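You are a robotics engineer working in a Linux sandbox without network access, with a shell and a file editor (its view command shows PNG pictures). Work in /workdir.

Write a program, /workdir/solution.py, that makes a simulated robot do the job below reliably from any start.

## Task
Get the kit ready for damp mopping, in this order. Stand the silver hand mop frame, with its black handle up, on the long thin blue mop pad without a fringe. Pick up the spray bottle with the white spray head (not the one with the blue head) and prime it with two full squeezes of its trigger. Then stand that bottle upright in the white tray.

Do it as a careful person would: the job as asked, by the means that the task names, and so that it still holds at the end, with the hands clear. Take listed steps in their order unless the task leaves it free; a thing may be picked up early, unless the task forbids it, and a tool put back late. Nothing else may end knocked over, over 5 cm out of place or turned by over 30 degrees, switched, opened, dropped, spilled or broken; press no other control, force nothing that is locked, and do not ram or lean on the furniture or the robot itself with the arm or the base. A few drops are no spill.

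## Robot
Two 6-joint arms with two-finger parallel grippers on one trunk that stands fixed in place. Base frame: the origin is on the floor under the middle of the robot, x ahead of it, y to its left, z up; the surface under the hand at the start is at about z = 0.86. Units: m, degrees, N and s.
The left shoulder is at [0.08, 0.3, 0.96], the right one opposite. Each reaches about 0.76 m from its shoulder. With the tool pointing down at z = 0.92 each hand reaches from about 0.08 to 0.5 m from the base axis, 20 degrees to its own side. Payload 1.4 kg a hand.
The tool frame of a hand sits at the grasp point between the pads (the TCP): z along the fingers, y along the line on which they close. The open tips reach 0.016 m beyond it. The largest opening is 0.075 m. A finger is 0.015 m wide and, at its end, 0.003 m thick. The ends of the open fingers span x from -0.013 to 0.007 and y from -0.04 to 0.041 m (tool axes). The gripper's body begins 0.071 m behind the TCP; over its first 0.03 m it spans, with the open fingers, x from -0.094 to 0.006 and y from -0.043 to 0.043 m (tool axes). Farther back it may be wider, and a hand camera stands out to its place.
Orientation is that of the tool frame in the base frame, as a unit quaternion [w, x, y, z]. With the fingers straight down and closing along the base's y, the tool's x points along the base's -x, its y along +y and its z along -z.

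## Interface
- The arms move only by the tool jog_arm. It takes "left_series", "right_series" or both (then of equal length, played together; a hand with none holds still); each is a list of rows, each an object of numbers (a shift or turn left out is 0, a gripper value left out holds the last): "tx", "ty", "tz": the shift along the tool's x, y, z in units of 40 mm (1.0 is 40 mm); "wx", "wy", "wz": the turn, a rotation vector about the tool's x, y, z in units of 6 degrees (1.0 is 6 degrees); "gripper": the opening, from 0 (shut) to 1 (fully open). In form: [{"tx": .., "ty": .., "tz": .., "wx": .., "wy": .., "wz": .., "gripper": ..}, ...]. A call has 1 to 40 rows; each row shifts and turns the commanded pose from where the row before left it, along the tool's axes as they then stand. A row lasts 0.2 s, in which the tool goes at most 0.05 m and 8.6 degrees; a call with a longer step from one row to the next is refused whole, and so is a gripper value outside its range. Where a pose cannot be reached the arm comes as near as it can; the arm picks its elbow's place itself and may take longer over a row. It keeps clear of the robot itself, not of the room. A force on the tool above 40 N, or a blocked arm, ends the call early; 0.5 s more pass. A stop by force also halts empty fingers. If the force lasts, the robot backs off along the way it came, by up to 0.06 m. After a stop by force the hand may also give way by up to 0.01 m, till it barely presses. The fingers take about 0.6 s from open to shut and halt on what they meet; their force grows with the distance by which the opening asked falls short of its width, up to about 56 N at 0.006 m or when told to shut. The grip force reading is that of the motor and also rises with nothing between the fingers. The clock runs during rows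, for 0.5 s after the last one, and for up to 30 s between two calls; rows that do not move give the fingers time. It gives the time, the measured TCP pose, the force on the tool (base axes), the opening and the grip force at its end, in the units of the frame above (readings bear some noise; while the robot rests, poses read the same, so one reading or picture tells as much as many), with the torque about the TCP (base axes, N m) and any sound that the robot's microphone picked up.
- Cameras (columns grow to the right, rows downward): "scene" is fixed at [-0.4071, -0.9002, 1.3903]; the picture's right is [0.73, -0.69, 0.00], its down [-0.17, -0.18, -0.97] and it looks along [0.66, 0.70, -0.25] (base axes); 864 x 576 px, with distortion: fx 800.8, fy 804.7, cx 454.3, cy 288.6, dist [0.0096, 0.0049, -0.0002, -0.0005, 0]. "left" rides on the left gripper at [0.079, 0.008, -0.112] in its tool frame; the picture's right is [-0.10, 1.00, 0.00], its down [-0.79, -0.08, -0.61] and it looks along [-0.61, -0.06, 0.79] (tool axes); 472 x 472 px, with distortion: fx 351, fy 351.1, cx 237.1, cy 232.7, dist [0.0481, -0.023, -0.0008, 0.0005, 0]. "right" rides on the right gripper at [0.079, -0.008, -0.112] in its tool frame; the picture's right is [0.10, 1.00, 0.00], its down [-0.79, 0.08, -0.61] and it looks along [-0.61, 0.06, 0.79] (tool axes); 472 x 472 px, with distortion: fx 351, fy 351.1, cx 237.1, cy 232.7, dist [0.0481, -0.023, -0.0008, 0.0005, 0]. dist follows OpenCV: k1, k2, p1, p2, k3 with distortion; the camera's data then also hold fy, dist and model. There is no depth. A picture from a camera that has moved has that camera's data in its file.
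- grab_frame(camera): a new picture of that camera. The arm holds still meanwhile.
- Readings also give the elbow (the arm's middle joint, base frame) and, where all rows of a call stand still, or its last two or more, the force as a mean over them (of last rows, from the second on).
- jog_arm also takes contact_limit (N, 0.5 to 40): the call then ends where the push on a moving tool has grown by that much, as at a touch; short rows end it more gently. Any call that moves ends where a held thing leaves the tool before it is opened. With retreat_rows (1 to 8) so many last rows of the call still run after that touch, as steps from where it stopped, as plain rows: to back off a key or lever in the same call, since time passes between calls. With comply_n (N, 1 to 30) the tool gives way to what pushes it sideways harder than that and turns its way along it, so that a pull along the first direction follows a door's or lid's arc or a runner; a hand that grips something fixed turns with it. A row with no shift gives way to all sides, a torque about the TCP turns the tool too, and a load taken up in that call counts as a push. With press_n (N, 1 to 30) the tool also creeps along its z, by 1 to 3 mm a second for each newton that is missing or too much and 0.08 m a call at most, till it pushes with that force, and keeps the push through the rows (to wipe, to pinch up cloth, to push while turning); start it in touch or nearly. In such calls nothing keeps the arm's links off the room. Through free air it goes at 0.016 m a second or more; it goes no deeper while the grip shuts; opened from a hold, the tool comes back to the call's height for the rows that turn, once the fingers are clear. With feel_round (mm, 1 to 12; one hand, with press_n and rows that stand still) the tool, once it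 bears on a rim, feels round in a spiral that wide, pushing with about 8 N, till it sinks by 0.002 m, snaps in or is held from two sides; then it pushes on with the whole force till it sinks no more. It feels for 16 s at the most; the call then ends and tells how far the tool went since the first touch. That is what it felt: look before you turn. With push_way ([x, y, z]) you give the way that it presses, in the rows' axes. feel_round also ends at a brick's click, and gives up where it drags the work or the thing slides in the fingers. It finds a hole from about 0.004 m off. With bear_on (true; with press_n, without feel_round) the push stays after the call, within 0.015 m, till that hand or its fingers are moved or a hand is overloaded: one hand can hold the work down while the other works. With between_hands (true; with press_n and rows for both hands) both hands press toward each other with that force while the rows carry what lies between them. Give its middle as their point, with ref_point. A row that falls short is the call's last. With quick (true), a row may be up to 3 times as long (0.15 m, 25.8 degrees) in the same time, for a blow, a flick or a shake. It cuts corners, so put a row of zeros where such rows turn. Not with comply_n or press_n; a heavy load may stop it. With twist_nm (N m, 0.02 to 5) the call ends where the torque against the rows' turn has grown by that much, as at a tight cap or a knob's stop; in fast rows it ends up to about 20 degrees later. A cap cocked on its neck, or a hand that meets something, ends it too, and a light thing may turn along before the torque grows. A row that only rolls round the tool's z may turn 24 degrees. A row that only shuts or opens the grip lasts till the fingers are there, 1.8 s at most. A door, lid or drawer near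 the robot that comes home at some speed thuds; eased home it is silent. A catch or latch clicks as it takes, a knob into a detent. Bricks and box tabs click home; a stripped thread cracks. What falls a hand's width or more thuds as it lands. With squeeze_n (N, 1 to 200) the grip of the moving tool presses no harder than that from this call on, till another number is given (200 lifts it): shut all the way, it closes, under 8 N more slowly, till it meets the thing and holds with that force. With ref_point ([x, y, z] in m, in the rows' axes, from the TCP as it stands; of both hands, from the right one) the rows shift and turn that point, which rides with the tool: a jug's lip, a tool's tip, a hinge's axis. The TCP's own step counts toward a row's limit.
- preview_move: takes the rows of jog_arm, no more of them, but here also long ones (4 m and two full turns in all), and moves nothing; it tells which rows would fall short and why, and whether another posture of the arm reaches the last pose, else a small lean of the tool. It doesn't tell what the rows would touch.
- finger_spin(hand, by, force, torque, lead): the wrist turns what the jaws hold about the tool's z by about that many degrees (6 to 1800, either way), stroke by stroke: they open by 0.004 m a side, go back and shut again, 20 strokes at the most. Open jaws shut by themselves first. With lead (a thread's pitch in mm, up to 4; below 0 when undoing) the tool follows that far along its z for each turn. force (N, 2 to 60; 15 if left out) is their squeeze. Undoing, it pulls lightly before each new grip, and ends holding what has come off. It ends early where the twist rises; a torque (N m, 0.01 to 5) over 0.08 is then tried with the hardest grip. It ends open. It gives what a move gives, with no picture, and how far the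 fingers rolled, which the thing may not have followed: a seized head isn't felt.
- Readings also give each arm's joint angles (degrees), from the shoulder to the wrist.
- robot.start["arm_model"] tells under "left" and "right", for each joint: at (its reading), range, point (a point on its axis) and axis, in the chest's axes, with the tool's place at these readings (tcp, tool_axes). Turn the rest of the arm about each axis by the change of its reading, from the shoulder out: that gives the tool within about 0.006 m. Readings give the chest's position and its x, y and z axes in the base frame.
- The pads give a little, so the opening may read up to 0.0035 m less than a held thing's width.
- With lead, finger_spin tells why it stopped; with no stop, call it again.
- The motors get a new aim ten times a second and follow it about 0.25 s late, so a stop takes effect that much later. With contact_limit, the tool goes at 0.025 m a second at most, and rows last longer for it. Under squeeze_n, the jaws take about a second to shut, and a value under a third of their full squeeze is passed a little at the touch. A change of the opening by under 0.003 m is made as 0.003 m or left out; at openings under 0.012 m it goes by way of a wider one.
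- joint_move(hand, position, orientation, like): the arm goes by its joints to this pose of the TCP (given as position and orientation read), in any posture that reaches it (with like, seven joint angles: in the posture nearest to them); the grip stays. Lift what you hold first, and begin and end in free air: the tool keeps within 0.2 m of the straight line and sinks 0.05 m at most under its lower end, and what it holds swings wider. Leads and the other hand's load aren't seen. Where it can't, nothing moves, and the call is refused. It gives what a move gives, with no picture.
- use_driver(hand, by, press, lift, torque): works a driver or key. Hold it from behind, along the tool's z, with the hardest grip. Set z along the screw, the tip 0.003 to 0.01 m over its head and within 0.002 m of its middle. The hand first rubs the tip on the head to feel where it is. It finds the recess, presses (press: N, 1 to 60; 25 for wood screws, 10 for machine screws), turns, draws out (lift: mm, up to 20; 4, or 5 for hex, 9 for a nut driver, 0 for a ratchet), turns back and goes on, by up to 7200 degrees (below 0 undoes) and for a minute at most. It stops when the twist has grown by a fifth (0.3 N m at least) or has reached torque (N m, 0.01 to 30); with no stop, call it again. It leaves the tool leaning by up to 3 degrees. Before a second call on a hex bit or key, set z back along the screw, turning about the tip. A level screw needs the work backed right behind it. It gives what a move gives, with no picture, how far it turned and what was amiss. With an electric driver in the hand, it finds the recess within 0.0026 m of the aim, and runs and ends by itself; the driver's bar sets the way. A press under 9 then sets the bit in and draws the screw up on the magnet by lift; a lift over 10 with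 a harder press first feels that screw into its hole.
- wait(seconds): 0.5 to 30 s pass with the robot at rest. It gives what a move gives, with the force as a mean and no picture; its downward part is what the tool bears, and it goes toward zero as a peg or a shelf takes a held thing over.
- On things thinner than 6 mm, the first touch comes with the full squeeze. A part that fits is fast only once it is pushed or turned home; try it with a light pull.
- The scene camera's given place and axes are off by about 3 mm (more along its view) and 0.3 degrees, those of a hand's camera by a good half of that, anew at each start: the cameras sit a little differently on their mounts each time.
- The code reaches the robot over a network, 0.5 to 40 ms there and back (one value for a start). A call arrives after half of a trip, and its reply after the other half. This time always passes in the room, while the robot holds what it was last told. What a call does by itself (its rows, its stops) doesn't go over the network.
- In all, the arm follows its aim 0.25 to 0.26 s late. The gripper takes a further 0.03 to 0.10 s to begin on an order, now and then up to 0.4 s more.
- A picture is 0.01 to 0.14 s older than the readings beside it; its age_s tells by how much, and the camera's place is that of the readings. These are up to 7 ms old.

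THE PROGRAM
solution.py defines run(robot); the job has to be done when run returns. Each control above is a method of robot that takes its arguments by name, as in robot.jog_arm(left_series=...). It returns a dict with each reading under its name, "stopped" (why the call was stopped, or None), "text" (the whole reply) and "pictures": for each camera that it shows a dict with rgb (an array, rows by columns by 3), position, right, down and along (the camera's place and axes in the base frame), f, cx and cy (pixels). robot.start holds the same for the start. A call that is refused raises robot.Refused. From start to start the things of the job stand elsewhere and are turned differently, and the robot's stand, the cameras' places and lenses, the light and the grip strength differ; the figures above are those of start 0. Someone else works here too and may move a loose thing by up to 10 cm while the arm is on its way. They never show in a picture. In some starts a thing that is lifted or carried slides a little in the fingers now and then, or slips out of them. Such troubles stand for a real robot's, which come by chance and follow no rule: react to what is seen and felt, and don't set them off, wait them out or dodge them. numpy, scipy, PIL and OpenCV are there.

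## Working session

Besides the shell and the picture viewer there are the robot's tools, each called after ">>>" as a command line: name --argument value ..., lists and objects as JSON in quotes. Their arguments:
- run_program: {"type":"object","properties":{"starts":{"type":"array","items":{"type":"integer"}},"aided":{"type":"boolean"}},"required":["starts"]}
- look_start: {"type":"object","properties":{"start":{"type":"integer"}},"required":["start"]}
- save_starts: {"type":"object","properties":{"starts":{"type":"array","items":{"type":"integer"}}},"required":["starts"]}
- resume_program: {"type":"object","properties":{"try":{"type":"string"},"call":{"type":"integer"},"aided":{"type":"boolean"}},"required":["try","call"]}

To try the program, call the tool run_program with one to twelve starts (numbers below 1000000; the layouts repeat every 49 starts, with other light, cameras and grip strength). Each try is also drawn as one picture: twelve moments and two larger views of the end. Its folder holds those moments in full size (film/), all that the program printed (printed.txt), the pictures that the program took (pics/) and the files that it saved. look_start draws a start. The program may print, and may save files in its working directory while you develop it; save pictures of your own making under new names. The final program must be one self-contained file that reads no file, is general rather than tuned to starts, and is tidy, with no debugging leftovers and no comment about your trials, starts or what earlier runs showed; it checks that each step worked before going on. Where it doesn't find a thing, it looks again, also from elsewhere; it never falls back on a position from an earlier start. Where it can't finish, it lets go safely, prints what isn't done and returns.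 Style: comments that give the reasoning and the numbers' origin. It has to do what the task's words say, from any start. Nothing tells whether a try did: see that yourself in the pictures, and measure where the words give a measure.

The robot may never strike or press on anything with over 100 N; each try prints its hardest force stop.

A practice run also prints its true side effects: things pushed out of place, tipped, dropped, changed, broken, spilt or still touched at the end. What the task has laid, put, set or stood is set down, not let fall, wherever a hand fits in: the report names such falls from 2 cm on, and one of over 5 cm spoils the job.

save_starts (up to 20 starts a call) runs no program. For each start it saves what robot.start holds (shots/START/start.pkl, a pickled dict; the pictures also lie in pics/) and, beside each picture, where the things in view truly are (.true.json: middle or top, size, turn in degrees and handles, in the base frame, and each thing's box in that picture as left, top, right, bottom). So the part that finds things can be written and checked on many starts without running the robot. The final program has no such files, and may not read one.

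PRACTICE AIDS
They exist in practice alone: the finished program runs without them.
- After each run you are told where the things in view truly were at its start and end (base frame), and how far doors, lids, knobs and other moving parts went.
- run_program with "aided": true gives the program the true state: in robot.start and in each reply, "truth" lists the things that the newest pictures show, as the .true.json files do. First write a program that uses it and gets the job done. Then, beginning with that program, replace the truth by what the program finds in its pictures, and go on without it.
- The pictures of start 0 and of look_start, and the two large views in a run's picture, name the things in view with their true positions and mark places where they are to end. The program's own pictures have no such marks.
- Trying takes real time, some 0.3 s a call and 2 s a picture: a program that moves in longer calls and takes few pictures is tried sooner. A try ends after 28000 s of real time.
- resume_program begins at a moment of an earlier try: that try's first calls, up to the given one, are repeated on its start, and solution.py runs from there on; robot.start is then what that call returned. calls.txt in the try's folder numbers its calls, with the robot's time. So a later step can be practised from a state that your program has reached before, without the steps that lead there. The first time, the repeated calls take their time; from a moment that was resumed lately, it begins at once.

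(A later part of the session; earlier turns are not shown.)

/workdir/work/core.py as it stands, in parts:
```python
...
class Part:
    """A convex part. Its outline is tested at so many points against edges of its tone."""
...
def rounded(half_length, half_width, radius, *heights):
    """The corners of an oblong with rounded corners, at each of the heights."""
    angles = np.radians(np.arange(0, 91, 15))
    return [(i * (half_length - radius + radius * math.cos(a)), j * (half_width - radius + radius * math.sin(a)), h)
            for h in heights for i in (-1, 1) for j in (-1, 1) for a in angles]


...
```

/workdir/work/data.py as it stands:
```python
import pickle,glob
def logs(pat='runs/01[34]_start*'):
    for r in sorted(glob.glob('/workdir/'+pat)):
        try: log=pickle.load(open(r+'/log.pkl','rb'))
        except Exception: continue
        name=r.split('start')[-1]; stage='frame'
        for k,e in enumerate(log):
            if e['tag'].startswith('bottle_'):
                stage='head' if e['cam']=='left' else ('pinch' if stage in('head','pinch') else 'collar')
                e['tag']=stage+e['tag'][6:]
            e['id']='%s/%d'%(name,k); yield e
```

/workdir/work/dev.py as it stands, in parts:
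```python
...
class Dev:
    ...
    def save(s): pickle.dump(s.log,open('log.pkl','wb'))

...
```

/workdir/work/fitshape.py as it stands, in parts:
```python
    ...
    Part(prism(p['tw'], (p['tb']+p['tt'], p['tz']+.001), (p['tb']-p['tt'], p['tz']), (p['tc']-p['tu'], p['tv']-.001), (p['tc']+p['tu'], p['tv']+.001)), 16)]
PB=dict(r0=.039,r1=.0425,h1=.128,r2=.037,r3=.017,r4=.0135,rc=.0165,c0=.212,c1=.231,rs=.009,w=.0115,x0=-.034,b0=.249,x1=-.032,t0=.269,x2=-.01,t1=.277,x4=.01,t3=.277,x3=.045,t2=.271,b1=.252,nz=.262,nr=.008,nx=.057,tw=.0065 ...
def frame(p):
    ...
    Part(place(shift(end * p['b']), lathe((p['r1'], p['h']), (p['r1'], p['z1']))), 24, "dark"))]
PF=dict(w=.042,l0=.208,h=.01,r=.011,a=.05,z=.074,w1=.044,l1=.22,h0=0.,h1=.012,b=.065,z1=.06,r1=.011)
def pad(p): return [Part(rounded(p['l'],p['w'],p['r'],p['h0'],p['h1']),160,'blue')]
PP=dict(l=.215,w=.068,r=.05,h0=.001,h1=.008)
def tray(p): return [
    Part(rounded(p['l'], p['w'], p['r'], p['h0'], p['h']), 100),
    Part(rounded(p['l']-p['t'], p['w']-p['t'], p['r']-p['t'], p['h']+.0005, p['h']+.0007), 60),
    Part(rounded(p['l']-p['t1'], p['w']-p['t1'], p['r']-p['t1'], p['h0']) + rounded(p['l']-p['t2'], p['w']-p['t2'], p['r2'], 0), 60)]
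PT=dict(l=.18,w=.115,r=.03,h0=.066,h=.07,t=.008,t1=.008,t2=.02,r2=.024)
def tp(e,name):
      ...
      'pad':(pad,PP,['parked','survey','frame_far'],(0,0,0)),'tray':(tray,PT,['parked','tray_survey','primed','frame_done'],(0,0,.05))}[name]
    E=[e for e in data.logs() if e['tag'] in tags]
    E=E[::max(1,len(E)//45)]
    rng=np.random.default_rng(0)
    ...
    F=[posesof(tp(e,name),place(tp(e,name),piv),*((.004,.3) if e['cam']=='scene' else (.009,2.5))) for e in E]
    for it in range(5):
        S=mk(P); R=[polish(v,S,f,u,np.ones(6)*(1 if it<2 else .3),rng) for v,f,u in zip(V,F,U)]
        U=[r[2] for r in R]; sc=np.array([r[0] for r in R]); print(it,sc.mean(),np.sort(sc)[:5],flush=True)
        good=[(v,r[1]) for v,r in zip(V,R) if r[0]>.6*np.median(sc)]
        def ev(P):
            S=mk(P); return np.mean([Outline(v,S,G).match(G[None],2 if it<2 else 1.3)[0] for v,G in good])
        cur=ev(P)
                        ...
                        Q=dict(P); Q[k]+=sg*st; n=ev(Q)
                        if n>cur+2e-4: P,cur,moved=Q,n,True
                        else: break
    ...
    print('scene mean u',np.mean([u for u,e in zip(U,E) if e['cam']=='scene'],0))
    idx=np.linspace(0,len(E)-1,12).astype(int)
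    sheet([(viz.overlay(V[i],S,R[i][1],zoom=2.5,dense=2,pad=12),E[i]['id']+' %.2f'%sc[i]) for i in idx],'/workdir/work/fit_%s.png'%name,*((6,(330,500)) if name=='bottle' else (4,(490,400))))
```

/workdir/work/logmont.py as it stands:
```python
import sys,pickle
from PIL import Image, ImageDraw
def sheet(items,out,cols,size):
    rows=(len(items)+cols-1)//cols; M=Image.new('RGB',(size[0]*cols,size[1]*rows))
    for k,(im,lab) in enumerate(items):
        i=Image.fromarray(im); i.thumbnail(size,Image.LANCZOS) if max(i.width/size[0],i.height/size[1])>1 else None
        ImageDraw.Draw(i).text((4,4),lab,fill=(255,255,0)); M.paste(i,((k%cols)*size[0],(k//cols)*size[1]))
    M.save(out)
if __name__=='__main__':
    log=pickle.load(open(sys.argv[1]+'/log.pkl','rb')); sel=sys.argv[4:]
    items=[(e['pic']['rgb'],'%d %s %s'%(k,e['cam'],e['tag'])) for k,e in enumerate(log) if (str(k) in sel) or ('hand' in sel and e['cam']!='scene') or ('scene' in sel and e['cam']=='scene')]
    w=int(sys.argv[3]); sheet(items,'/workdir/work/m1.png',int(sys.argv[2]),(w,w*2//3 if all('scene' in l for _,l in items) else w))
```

View /workdir/work/fit_bottle.png

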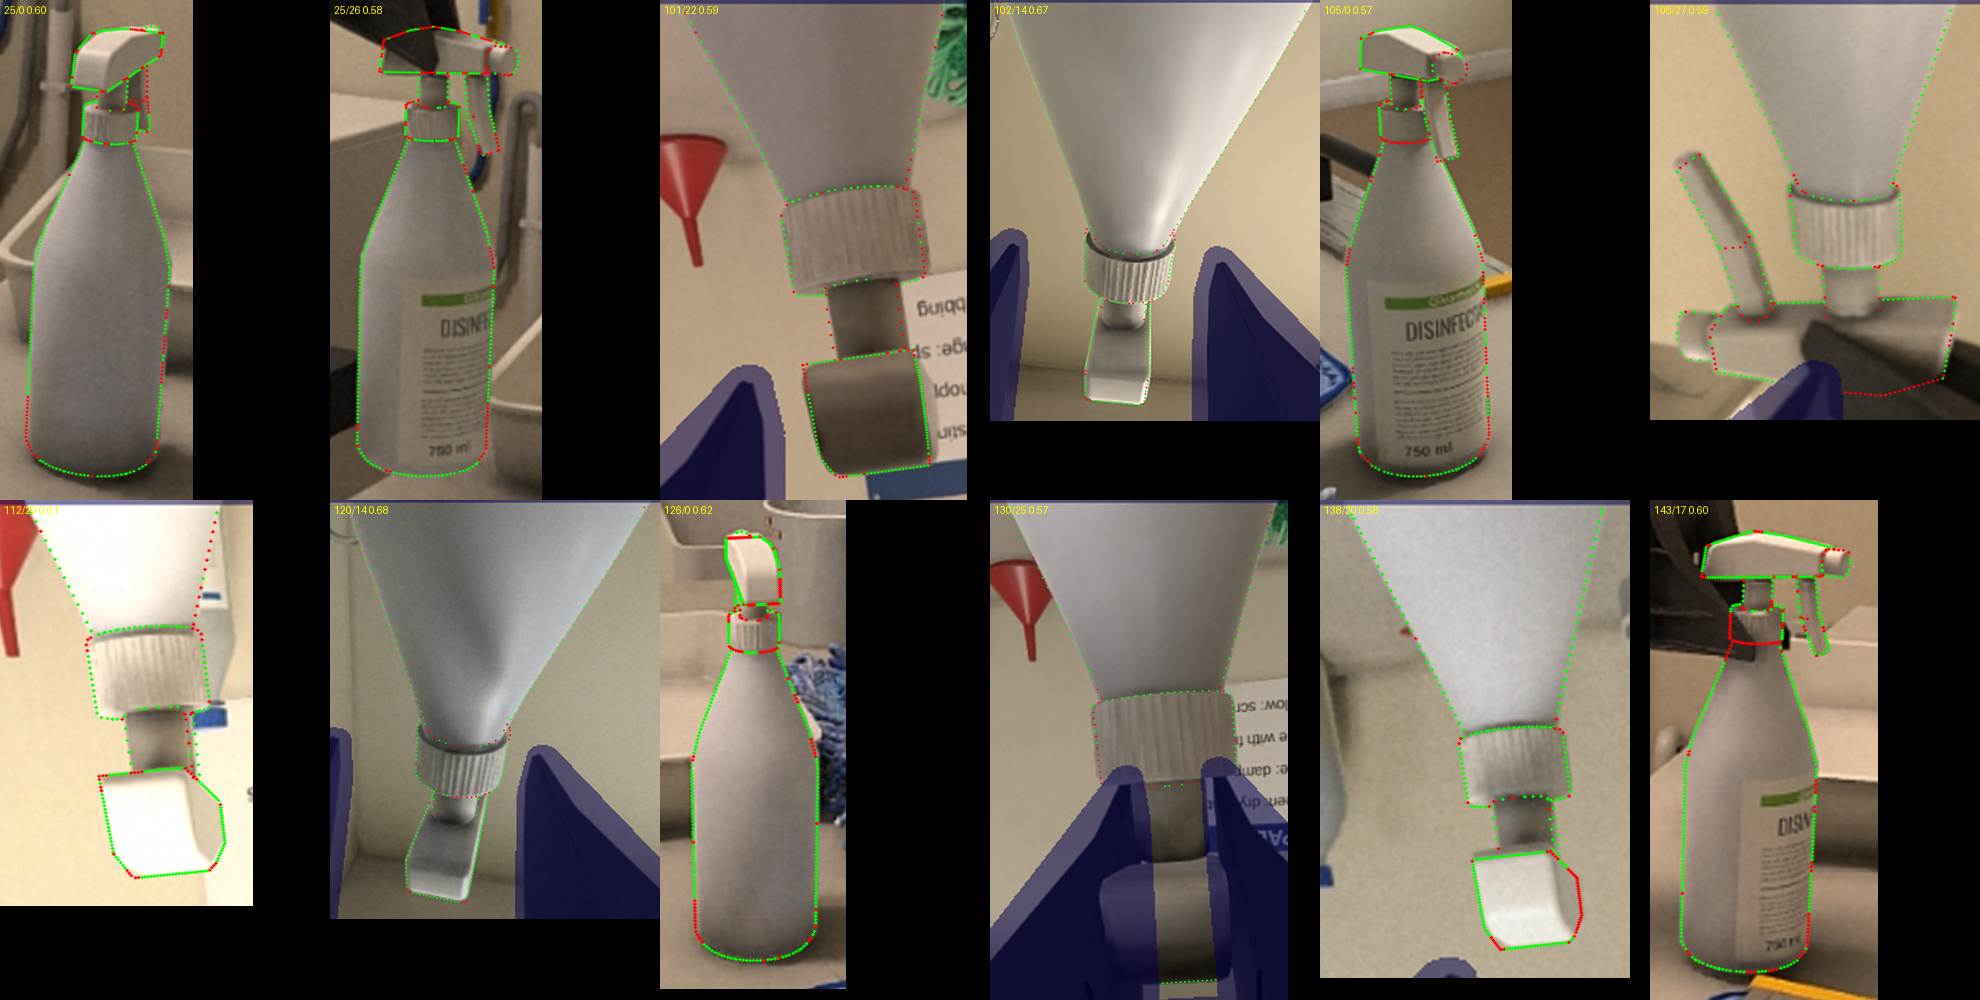

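View /workdir/work/fit_frame.png

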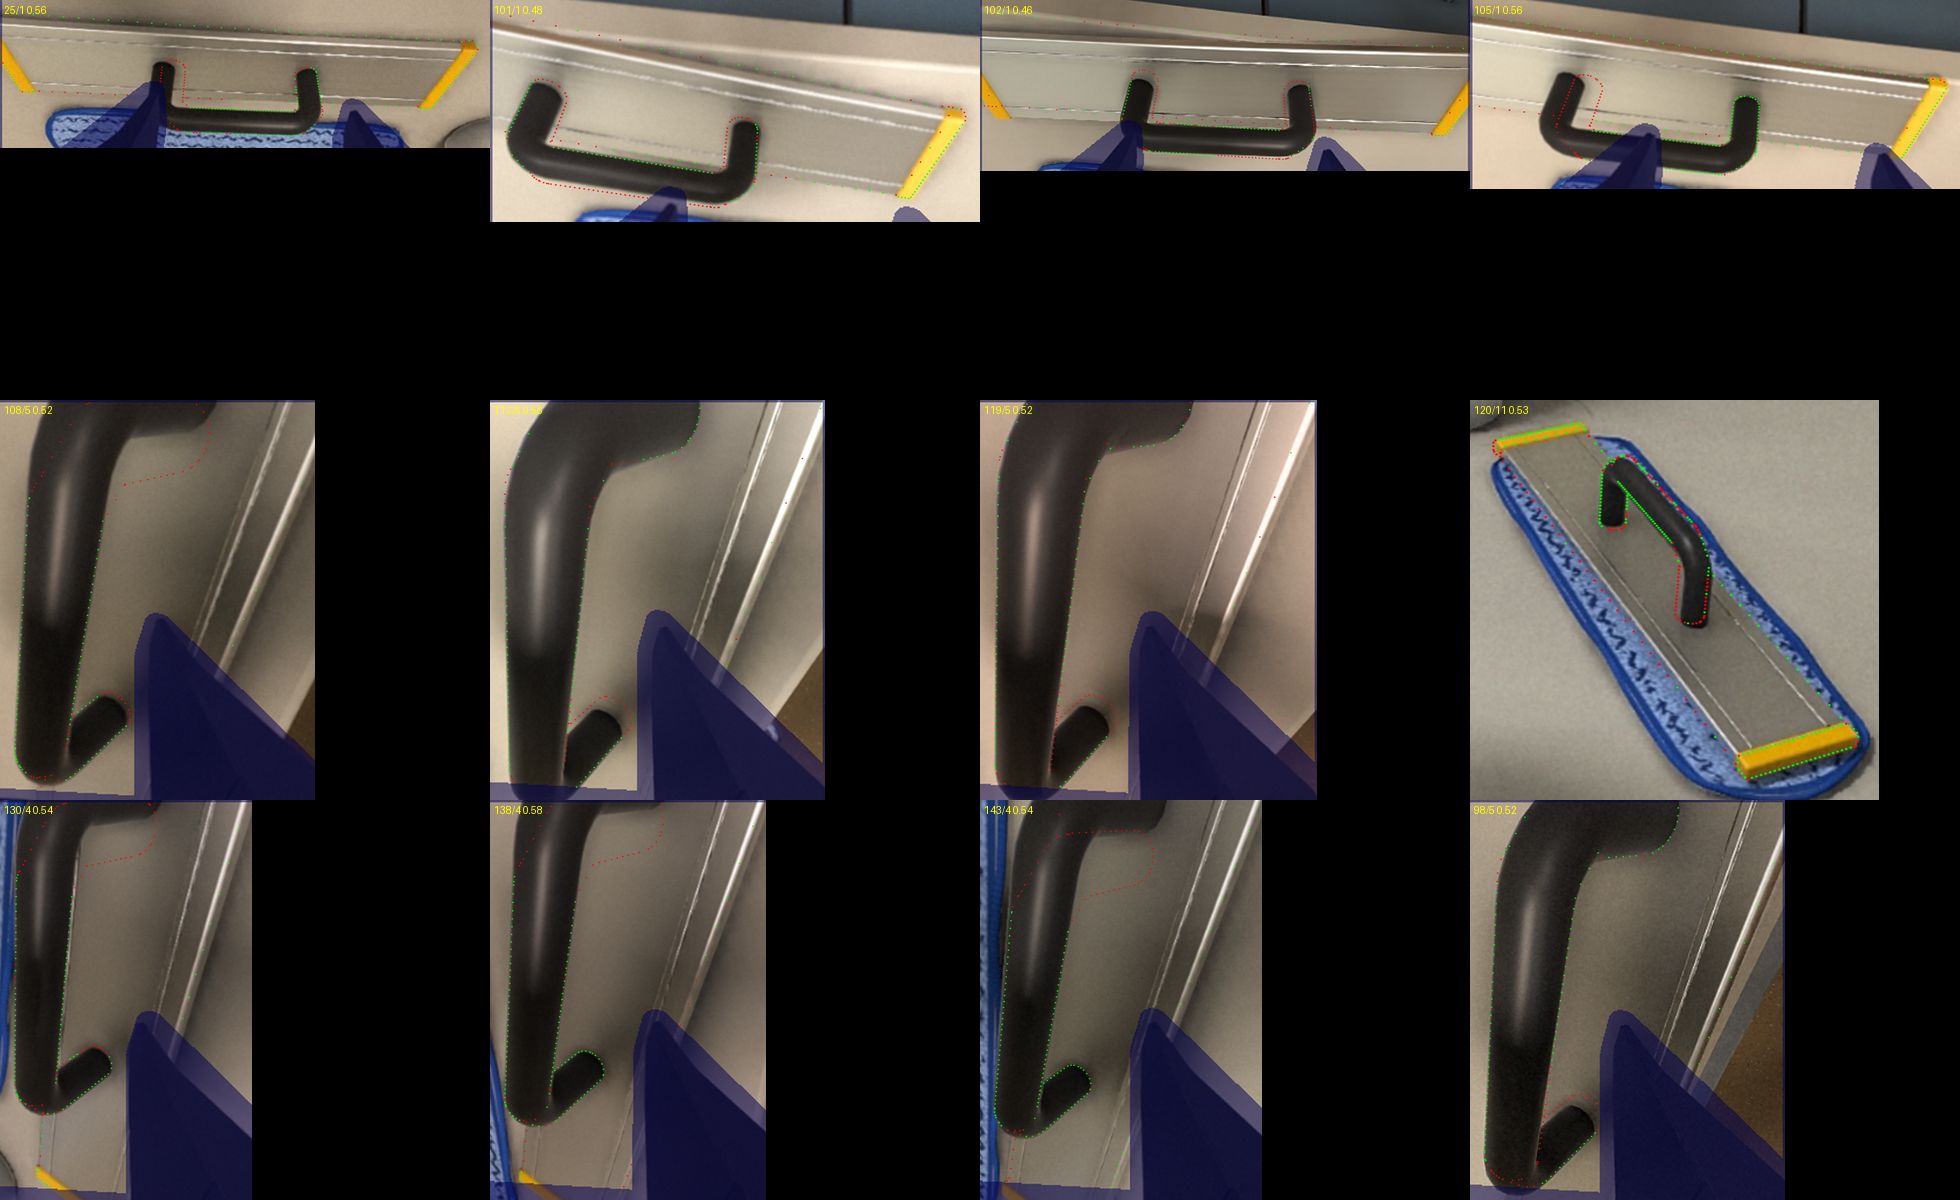

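View /workdir/work/fit_tray.png

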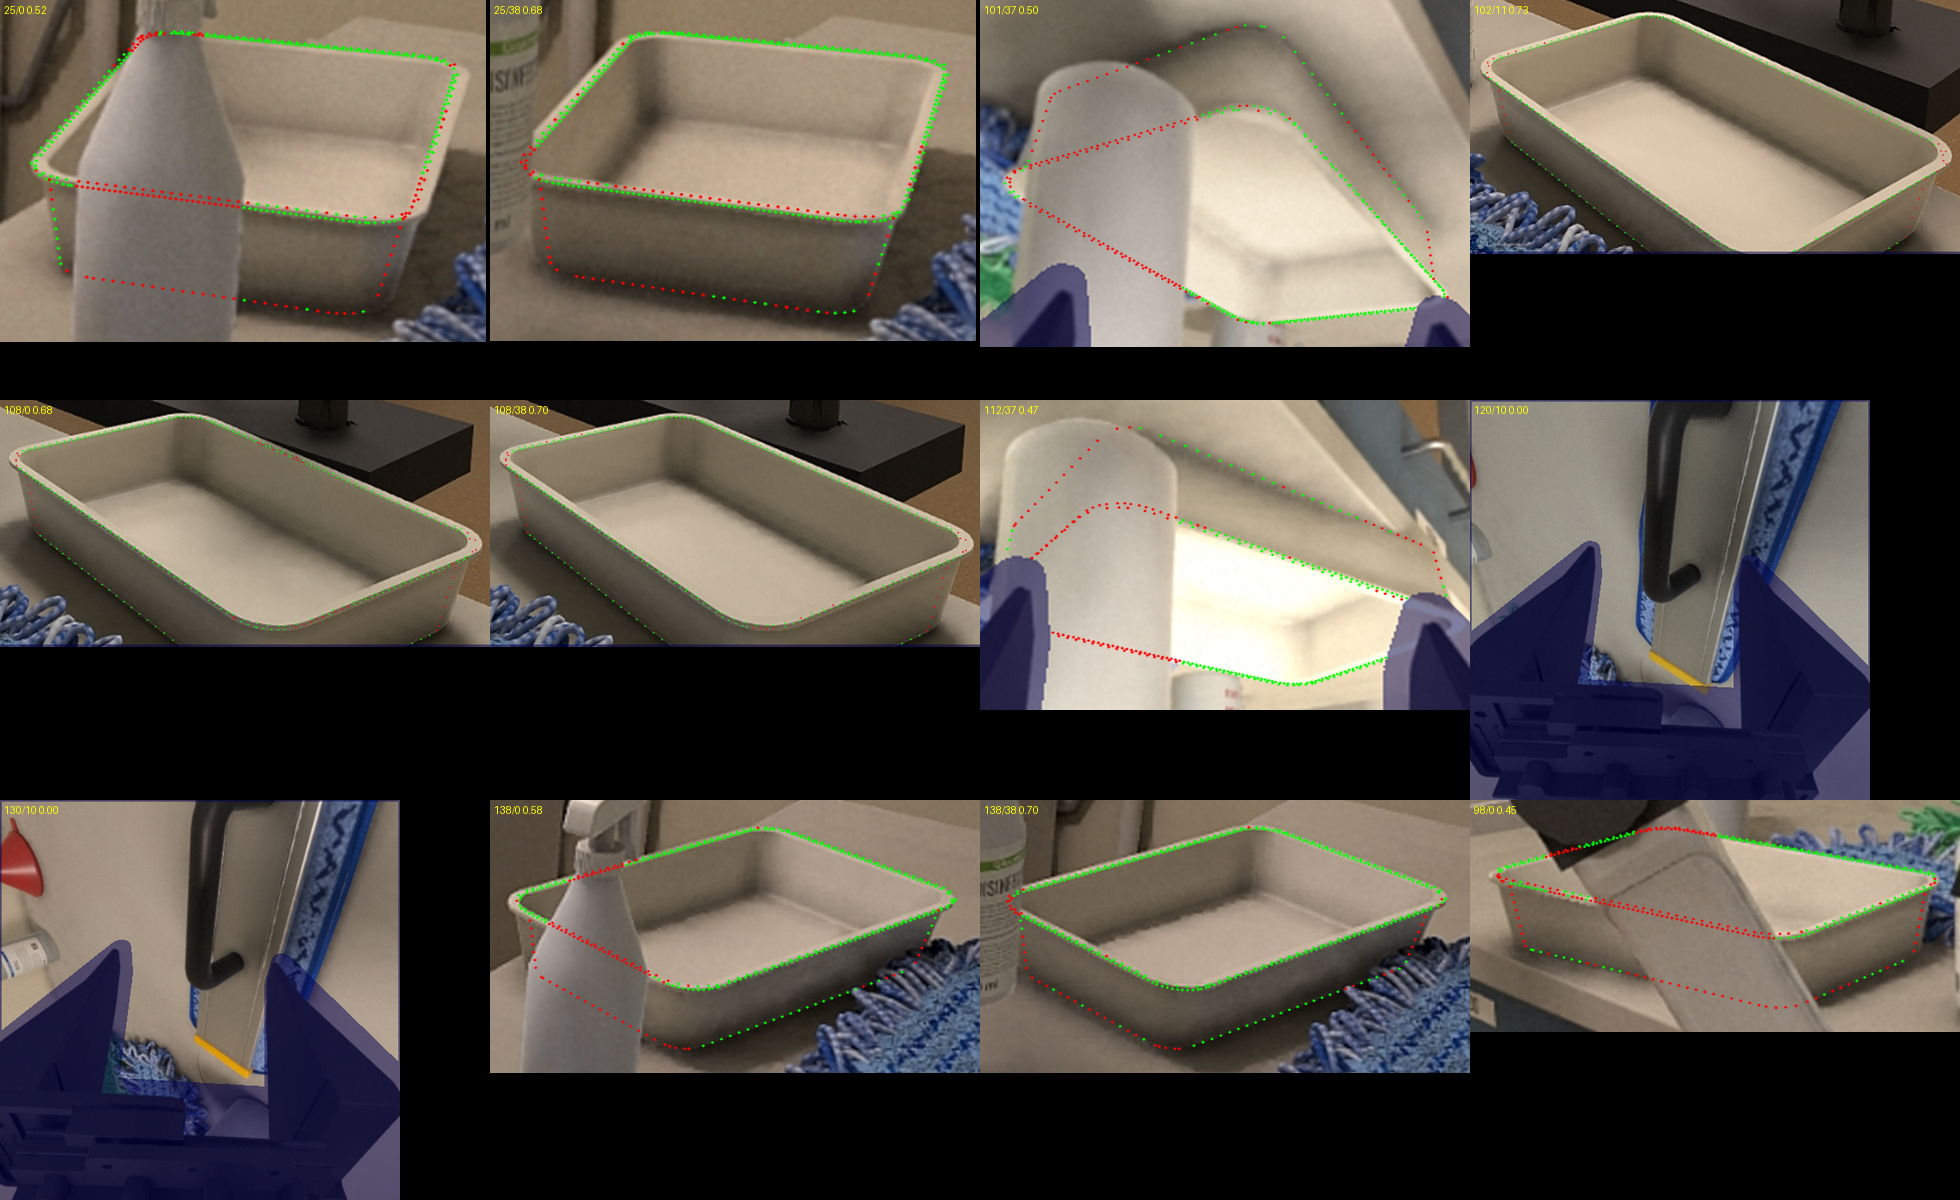

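View /workdir/work/fit_pad.png

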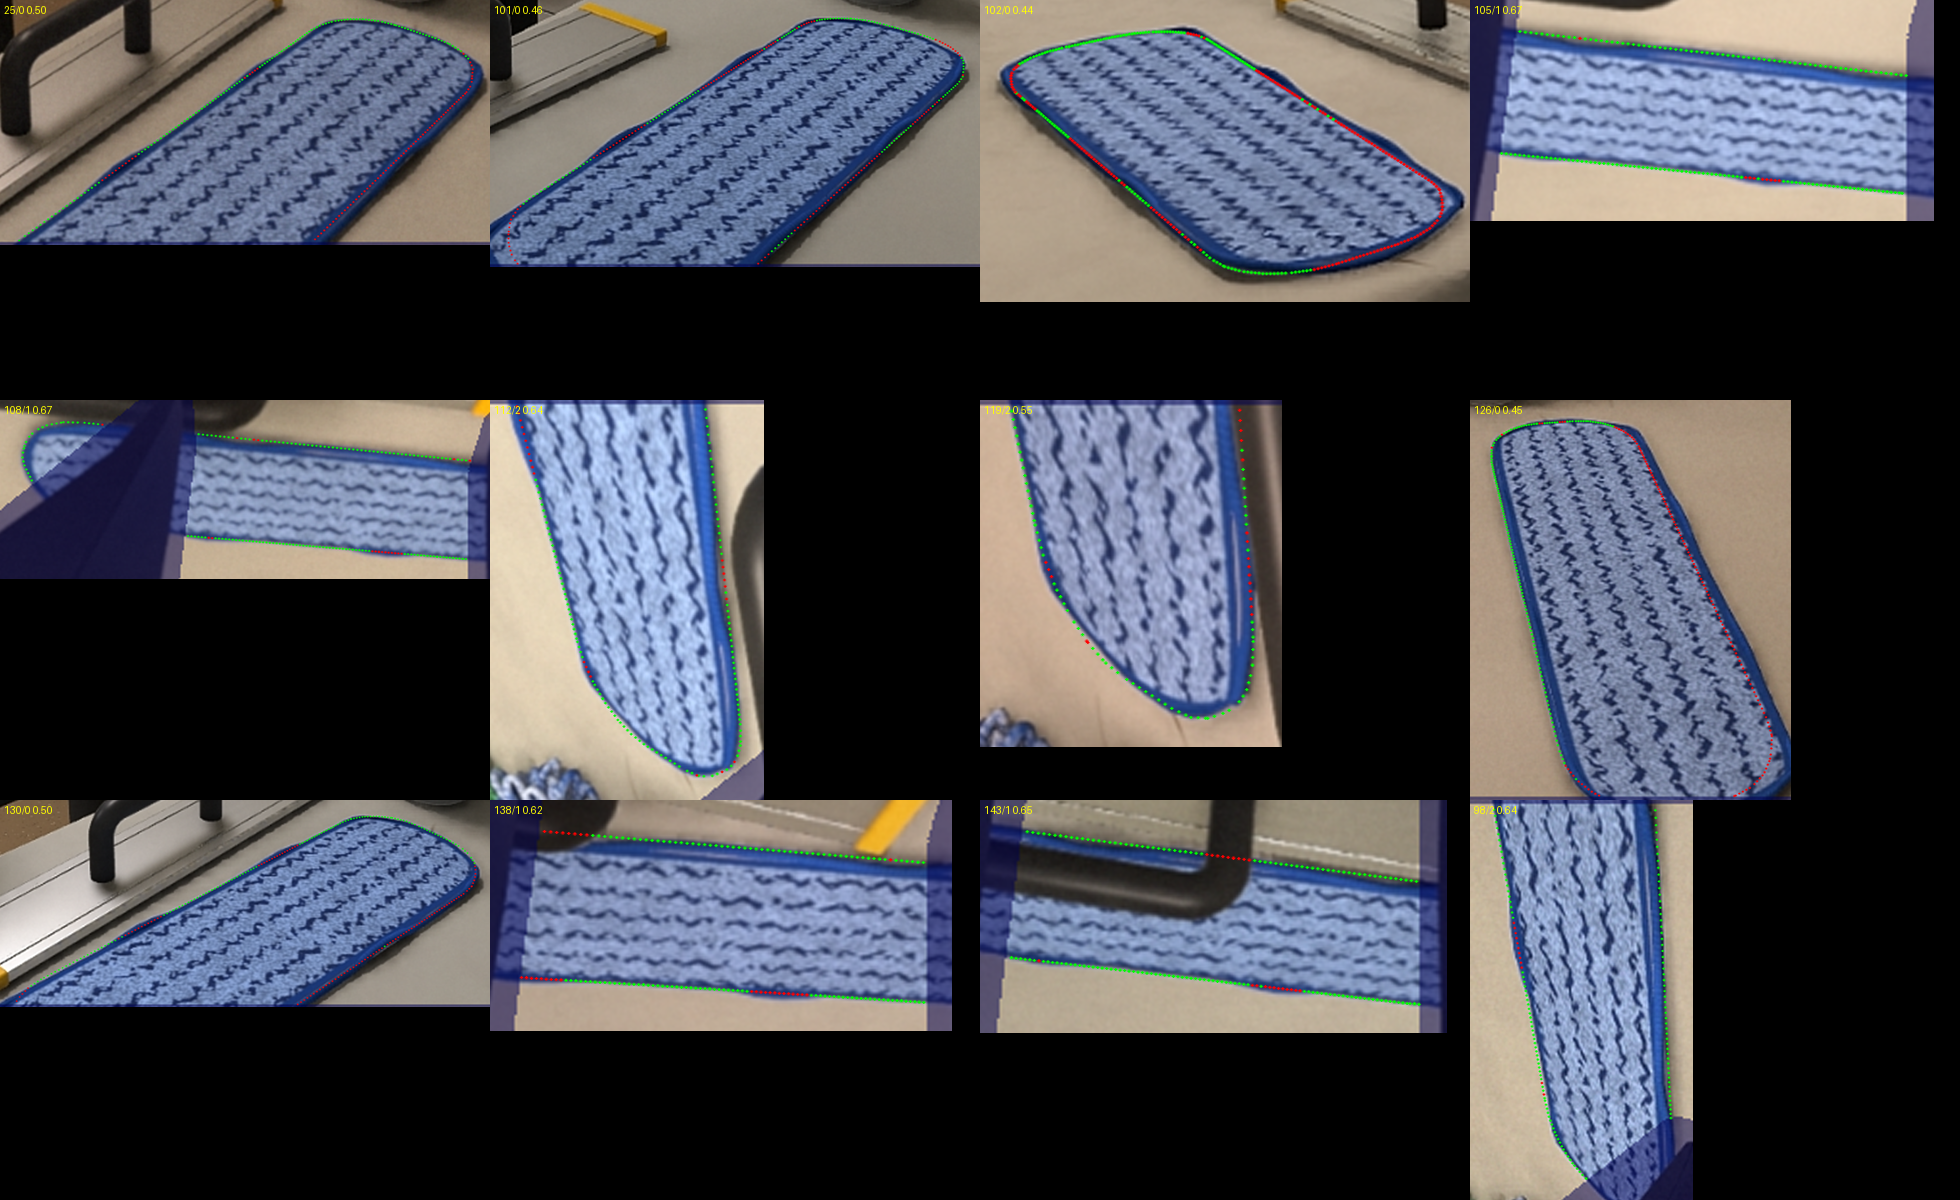

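```bash
cd /workdir; python3 - <<'E'
s=open('work/fitshape.py').read()
s=s.replace("a=.05,z=.074,w1=.044,l1=.22,h0=0.,h1=.012,b=.065,z1=.06,r1=.011","a=.053,z=.074,w1=.044,l1=.22,h0=0.,h1=.012,b=.07,z1=.058,r1=.011")
s=s.replace("def pad(p): return [Part(rounded(p['l'],p['w'],p['r'],p['h0'],p['h1']),160,'blue')]","def pad(p): return [Part(rounded(p['l']-p['e'],p['w'],p['r'],p['h0'],p['h1'])+rounded(p['l'],p['w2'],.01,p['h0'],p['h1']),160,'blue')]")
s=s.replace("PP=dict(l=.215,w=.068,r=.05,h0=.001,h1=.008)","PP=dict(l=.22,w=.071,r=.025,e=.01,w2=.025,h0=.001,h1=.009)")
s=s.replace("PT=dict(l=.18,w=.115,r=.03,h0=.066,h=.07,t=.008,t1=.008,t2=.02,r2=.024)","PT=dict(l=.186,w=.121,r=.034,h0=.067,h=.07,t=.009,t1=.006,t2=.016,r2=.024)")
s=s.replace("    Part(rounded(p['l']-p['t'], p['w']-p['t'], p['r']-p['t'], p['h']+.0005, p['h']+.0007), 60),","    Part(rounded(p['l']-p['t'], p['w']-p['t'], p['r']-p['t'], p['h']+.0005, p['h']+.0007), 100),")
s=s.replace("b0=.249,x1=-.032,t0=.269,x2=-.01,t1=.277,x4=.01,t3=.277,x3=.045,t2=.271,b1=.252,nz=.262","b0=.25,x1=-.031,t0=.269,x2=-.01,t1=.277,x4=.01,t3=.276,x3=.045,t2=.271,b1=.252,nz=.263")
s=s.replace("    E=[e for e in data.logs() if e['tag'] in tags]\n","""    E=[e for e in data.logs() if e['tag'] in tags and (name!='tray' or e['cam']=='scene') and (name!='pad' or e['tag']=='parked')]
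    mk0=mk
    def mk(P):
        S=mk0(P)
        for q in S: q.samples*=3
        return S
""")
s=s.replace("for it in range(5):","for it in range(6):")
s=s.replace("n>cur+2e-4","n>cur+1e-4").replace("np.ones(6)*(1 if it<2 else .3)","np.ones(6)*(1 if it<4 else .3)").replace("2 if it<2 else 1.3","3 if it<3 else 1.5")
s=s.replace("U=[r[2] for r in R];","U=[r[2]*(it>2) for r in R];").replace("zoom=2.5,dense=2","zoom=2.5,dense=1").replace("idx=np.linspace(0,len(E)-1,12)","idx=np.linspace(0,len(E)-1,8)")
open('work/fitshape.py','w').write(s)
E
(python3 work/fitshape.py bottle > /tmp/fb.txt 2>&1 &) ; for n in frame pad tray; do python3 work/fitshape.py $n 2>&1 | tail -3; done; sleep 100; tail -3 /tmp/fb.txt
python3 - <<'E'
from PIL import Image
ims=[Image.open('/workdir/work/fit_%s.png'%n) for n in('frame','pad','tray')]
M=Image.new('RGB',(1960,1600))
M.paste(ims[0],(0,0)); M.paste(ims[1].crop((0,0,1960,400)),(0,800)); M.paste(ims[2].crop((0,0,1960,400)),(0,1200)); M.save('/workdir/work/m1.png')
E
```

```text
5 0.636152615054224 [0.5532 0.5708 0.5721 0.5747 0.5832]
{'w': 0.042, 'l0': 0.208, 'h': 0.012, 'r': 0.0106, 'a': 0.0556, 'z': 0.074, 'w1': 0.0424, 'l1': 0.22, 'h0': 0.002, 'h1': 0.012, 'b': 0.0708, 'z1': 0.0608, 'r1': 0.0106} 0.6414090270800505
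scene mean u [-0.2661  0.3881 -0.381   0.5442  0.3997 -0.2661]
5 0.6634748327414279 [0.5177 0.5661 0.6318 0.6568 0.6735]
{'l': 0.22, 'w': 0.072, 'r': 0.03, 'e': 0.009, 'w2': 0.035, 'h0': 0.001, 'h1': 0.009} 0.6633256971957363
scene mean u [0.5166 0.0089 1.0788 0.0029 0.2731 0.0448]
Still running in the background as job /tmp/bash_jobs.1000/b484d3b454c7 (pid 2907).
```

View /workdir/work/m1.png

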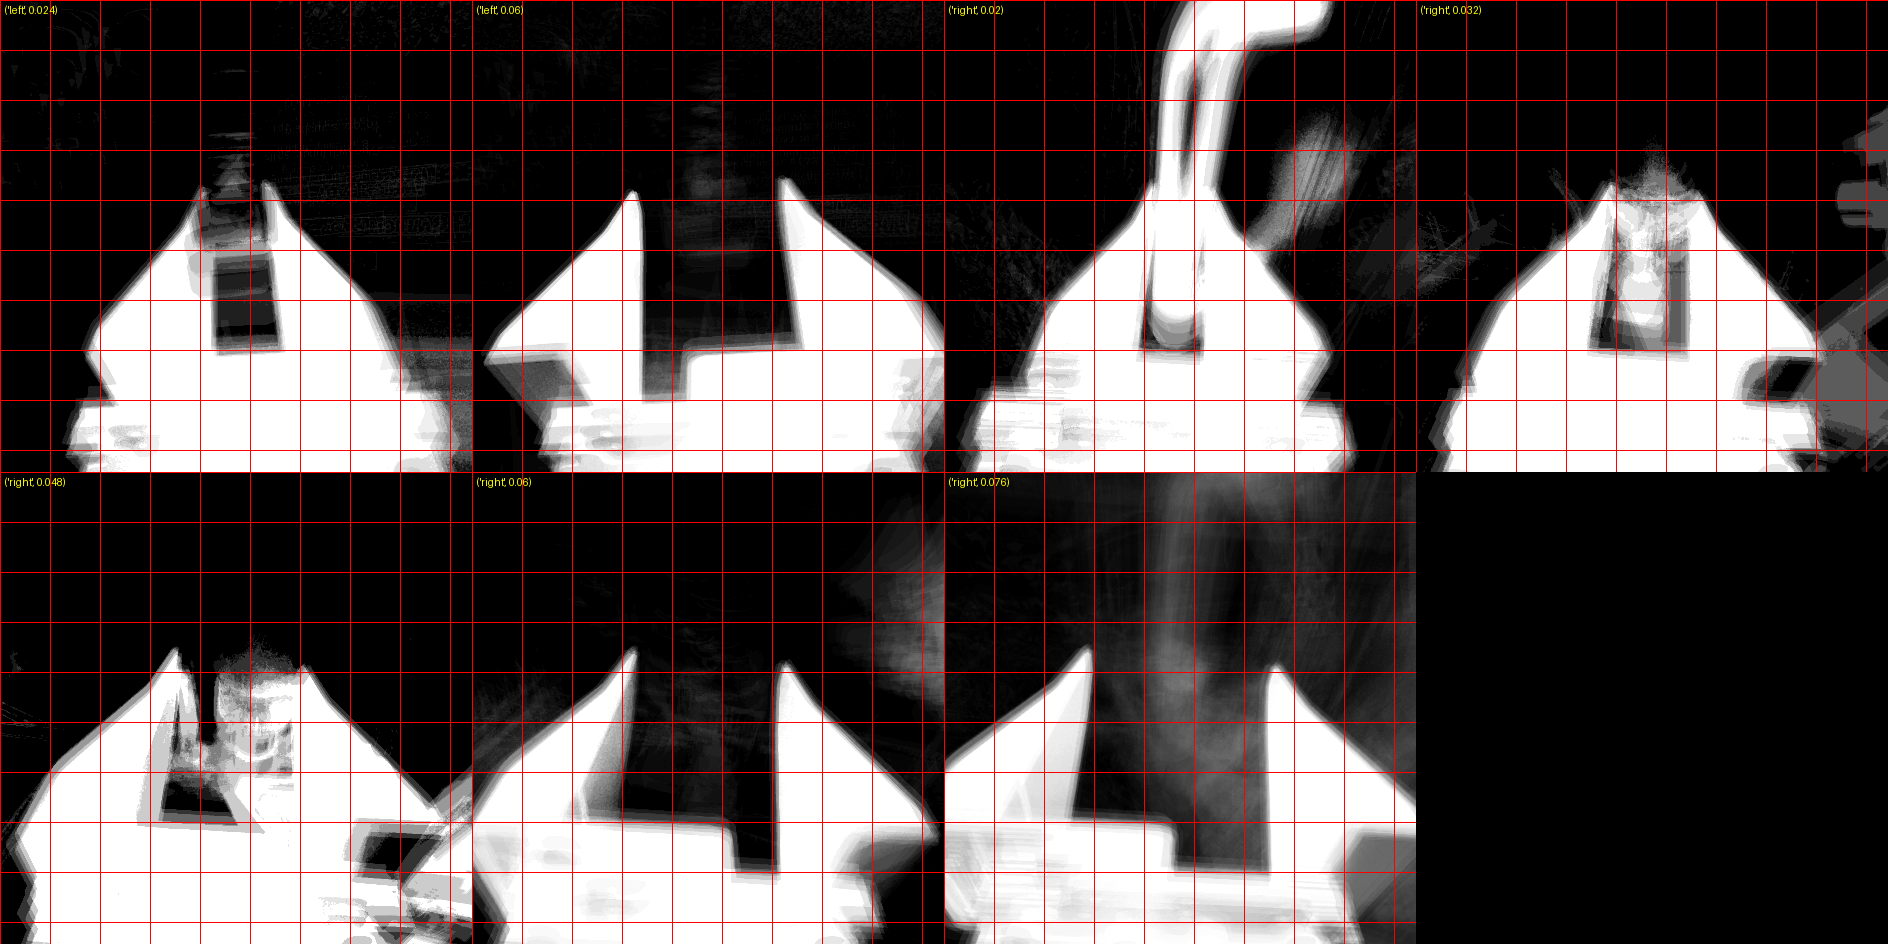

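```bash
tail -7 /tmp/bash_jobs.1000/b484d3b454c7/stdout; tail -3 /tmp/fb.txt
```

```text
scene mean u [0.5166 0.0089 1.0788 0.0029 0.2731 0.0448]
5 0.5607808044393203 [0.3346 0.3926 0.4518 0.4738 0.4755]
{'l': 0.186, 'w': 0.121, 'r': 0.034, 'h0': 0.0674, 'h': 0.0696, 't': 0.01, 't1': 0.007, 't2': 0.017, 'r2': 0.023} 0.5688060913831933
scene mean u [-0.1252 -0.1978  0.0877  0.0488 -0.1827 -0.0241]
5 0.6015090435920379 [0.5064 0.5396 0.5418 0.5468 0.5487]
{'r0': 0.039, 'r1': 0.0435, 'h1': 0.128, 'r2': 0.037, 'r3': 0.017, 'r4': 0.0139, 'rc': 0.0169, 'c0': 0.212, 'c1': 0.231, 'rs': 0.009, 'w': 0.0115, 'x0': -0.034, 'b0': 0.25, 'x1': -0.031, 't0': 0.269, 'x2': -0.01, 't1': 0.277, 'x4': 0.011, 't3': 0.276, 'x3': 0.045, 't2': 0.2714, 'b1': 0.257, 'nz': 0.2644, 'nr': 0.008, 'nx': 0.056, 'tw': 0.0055, 'ta': 0.032, 'tt': 0.0035, 'tb': 0.0355, 'tz': 0.232, 'tc': 0.0455, 'tu': 0.0024, 'tv': 0.207} 0.6001694567686908
scene mean u [-0.0417 -0.1167  0.8068 -0.0253 -0.2716  0.0866]
5 0.6015090435920379 [0.5064 0.5396 0.5418 0.5468 0.5487]
{'r0': 0.039, 'r1': 0.0435, 'h1': 0.128, 'r2': 0.037, 'r3': 0.017, 'r4': 0.0139, 'rc': 0.0169, 'c0': 0.212, 'c1': 0.231, 'rs': 0.009, 'w': 0.0115, 'x0': -0.034, 'b0': 0.25, 'x1': -0.031, 't0': 0.269, 'x2': -0.01, 't1': 0.277, 'x4': 0.011, 't3': 0.276, 'x3': 0.045, 't2': 0.2714, 'b1': 0.257, 'nz': 0.2644, 'nr': 0.008, 'nx': 0.056, 'tw': 0.0055, 'ta': 0.032, 'tt': 0.0035, 'tb': 0.0355, 'tz': 0.232, 'tc': 0.0455, 'tu': 0.0024, 'tv': 0.207} 0.6001694567686908
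scene mean u [-0.0417 -0.1167  0.8068 -0.0253 -0.2716  0.0866]
```

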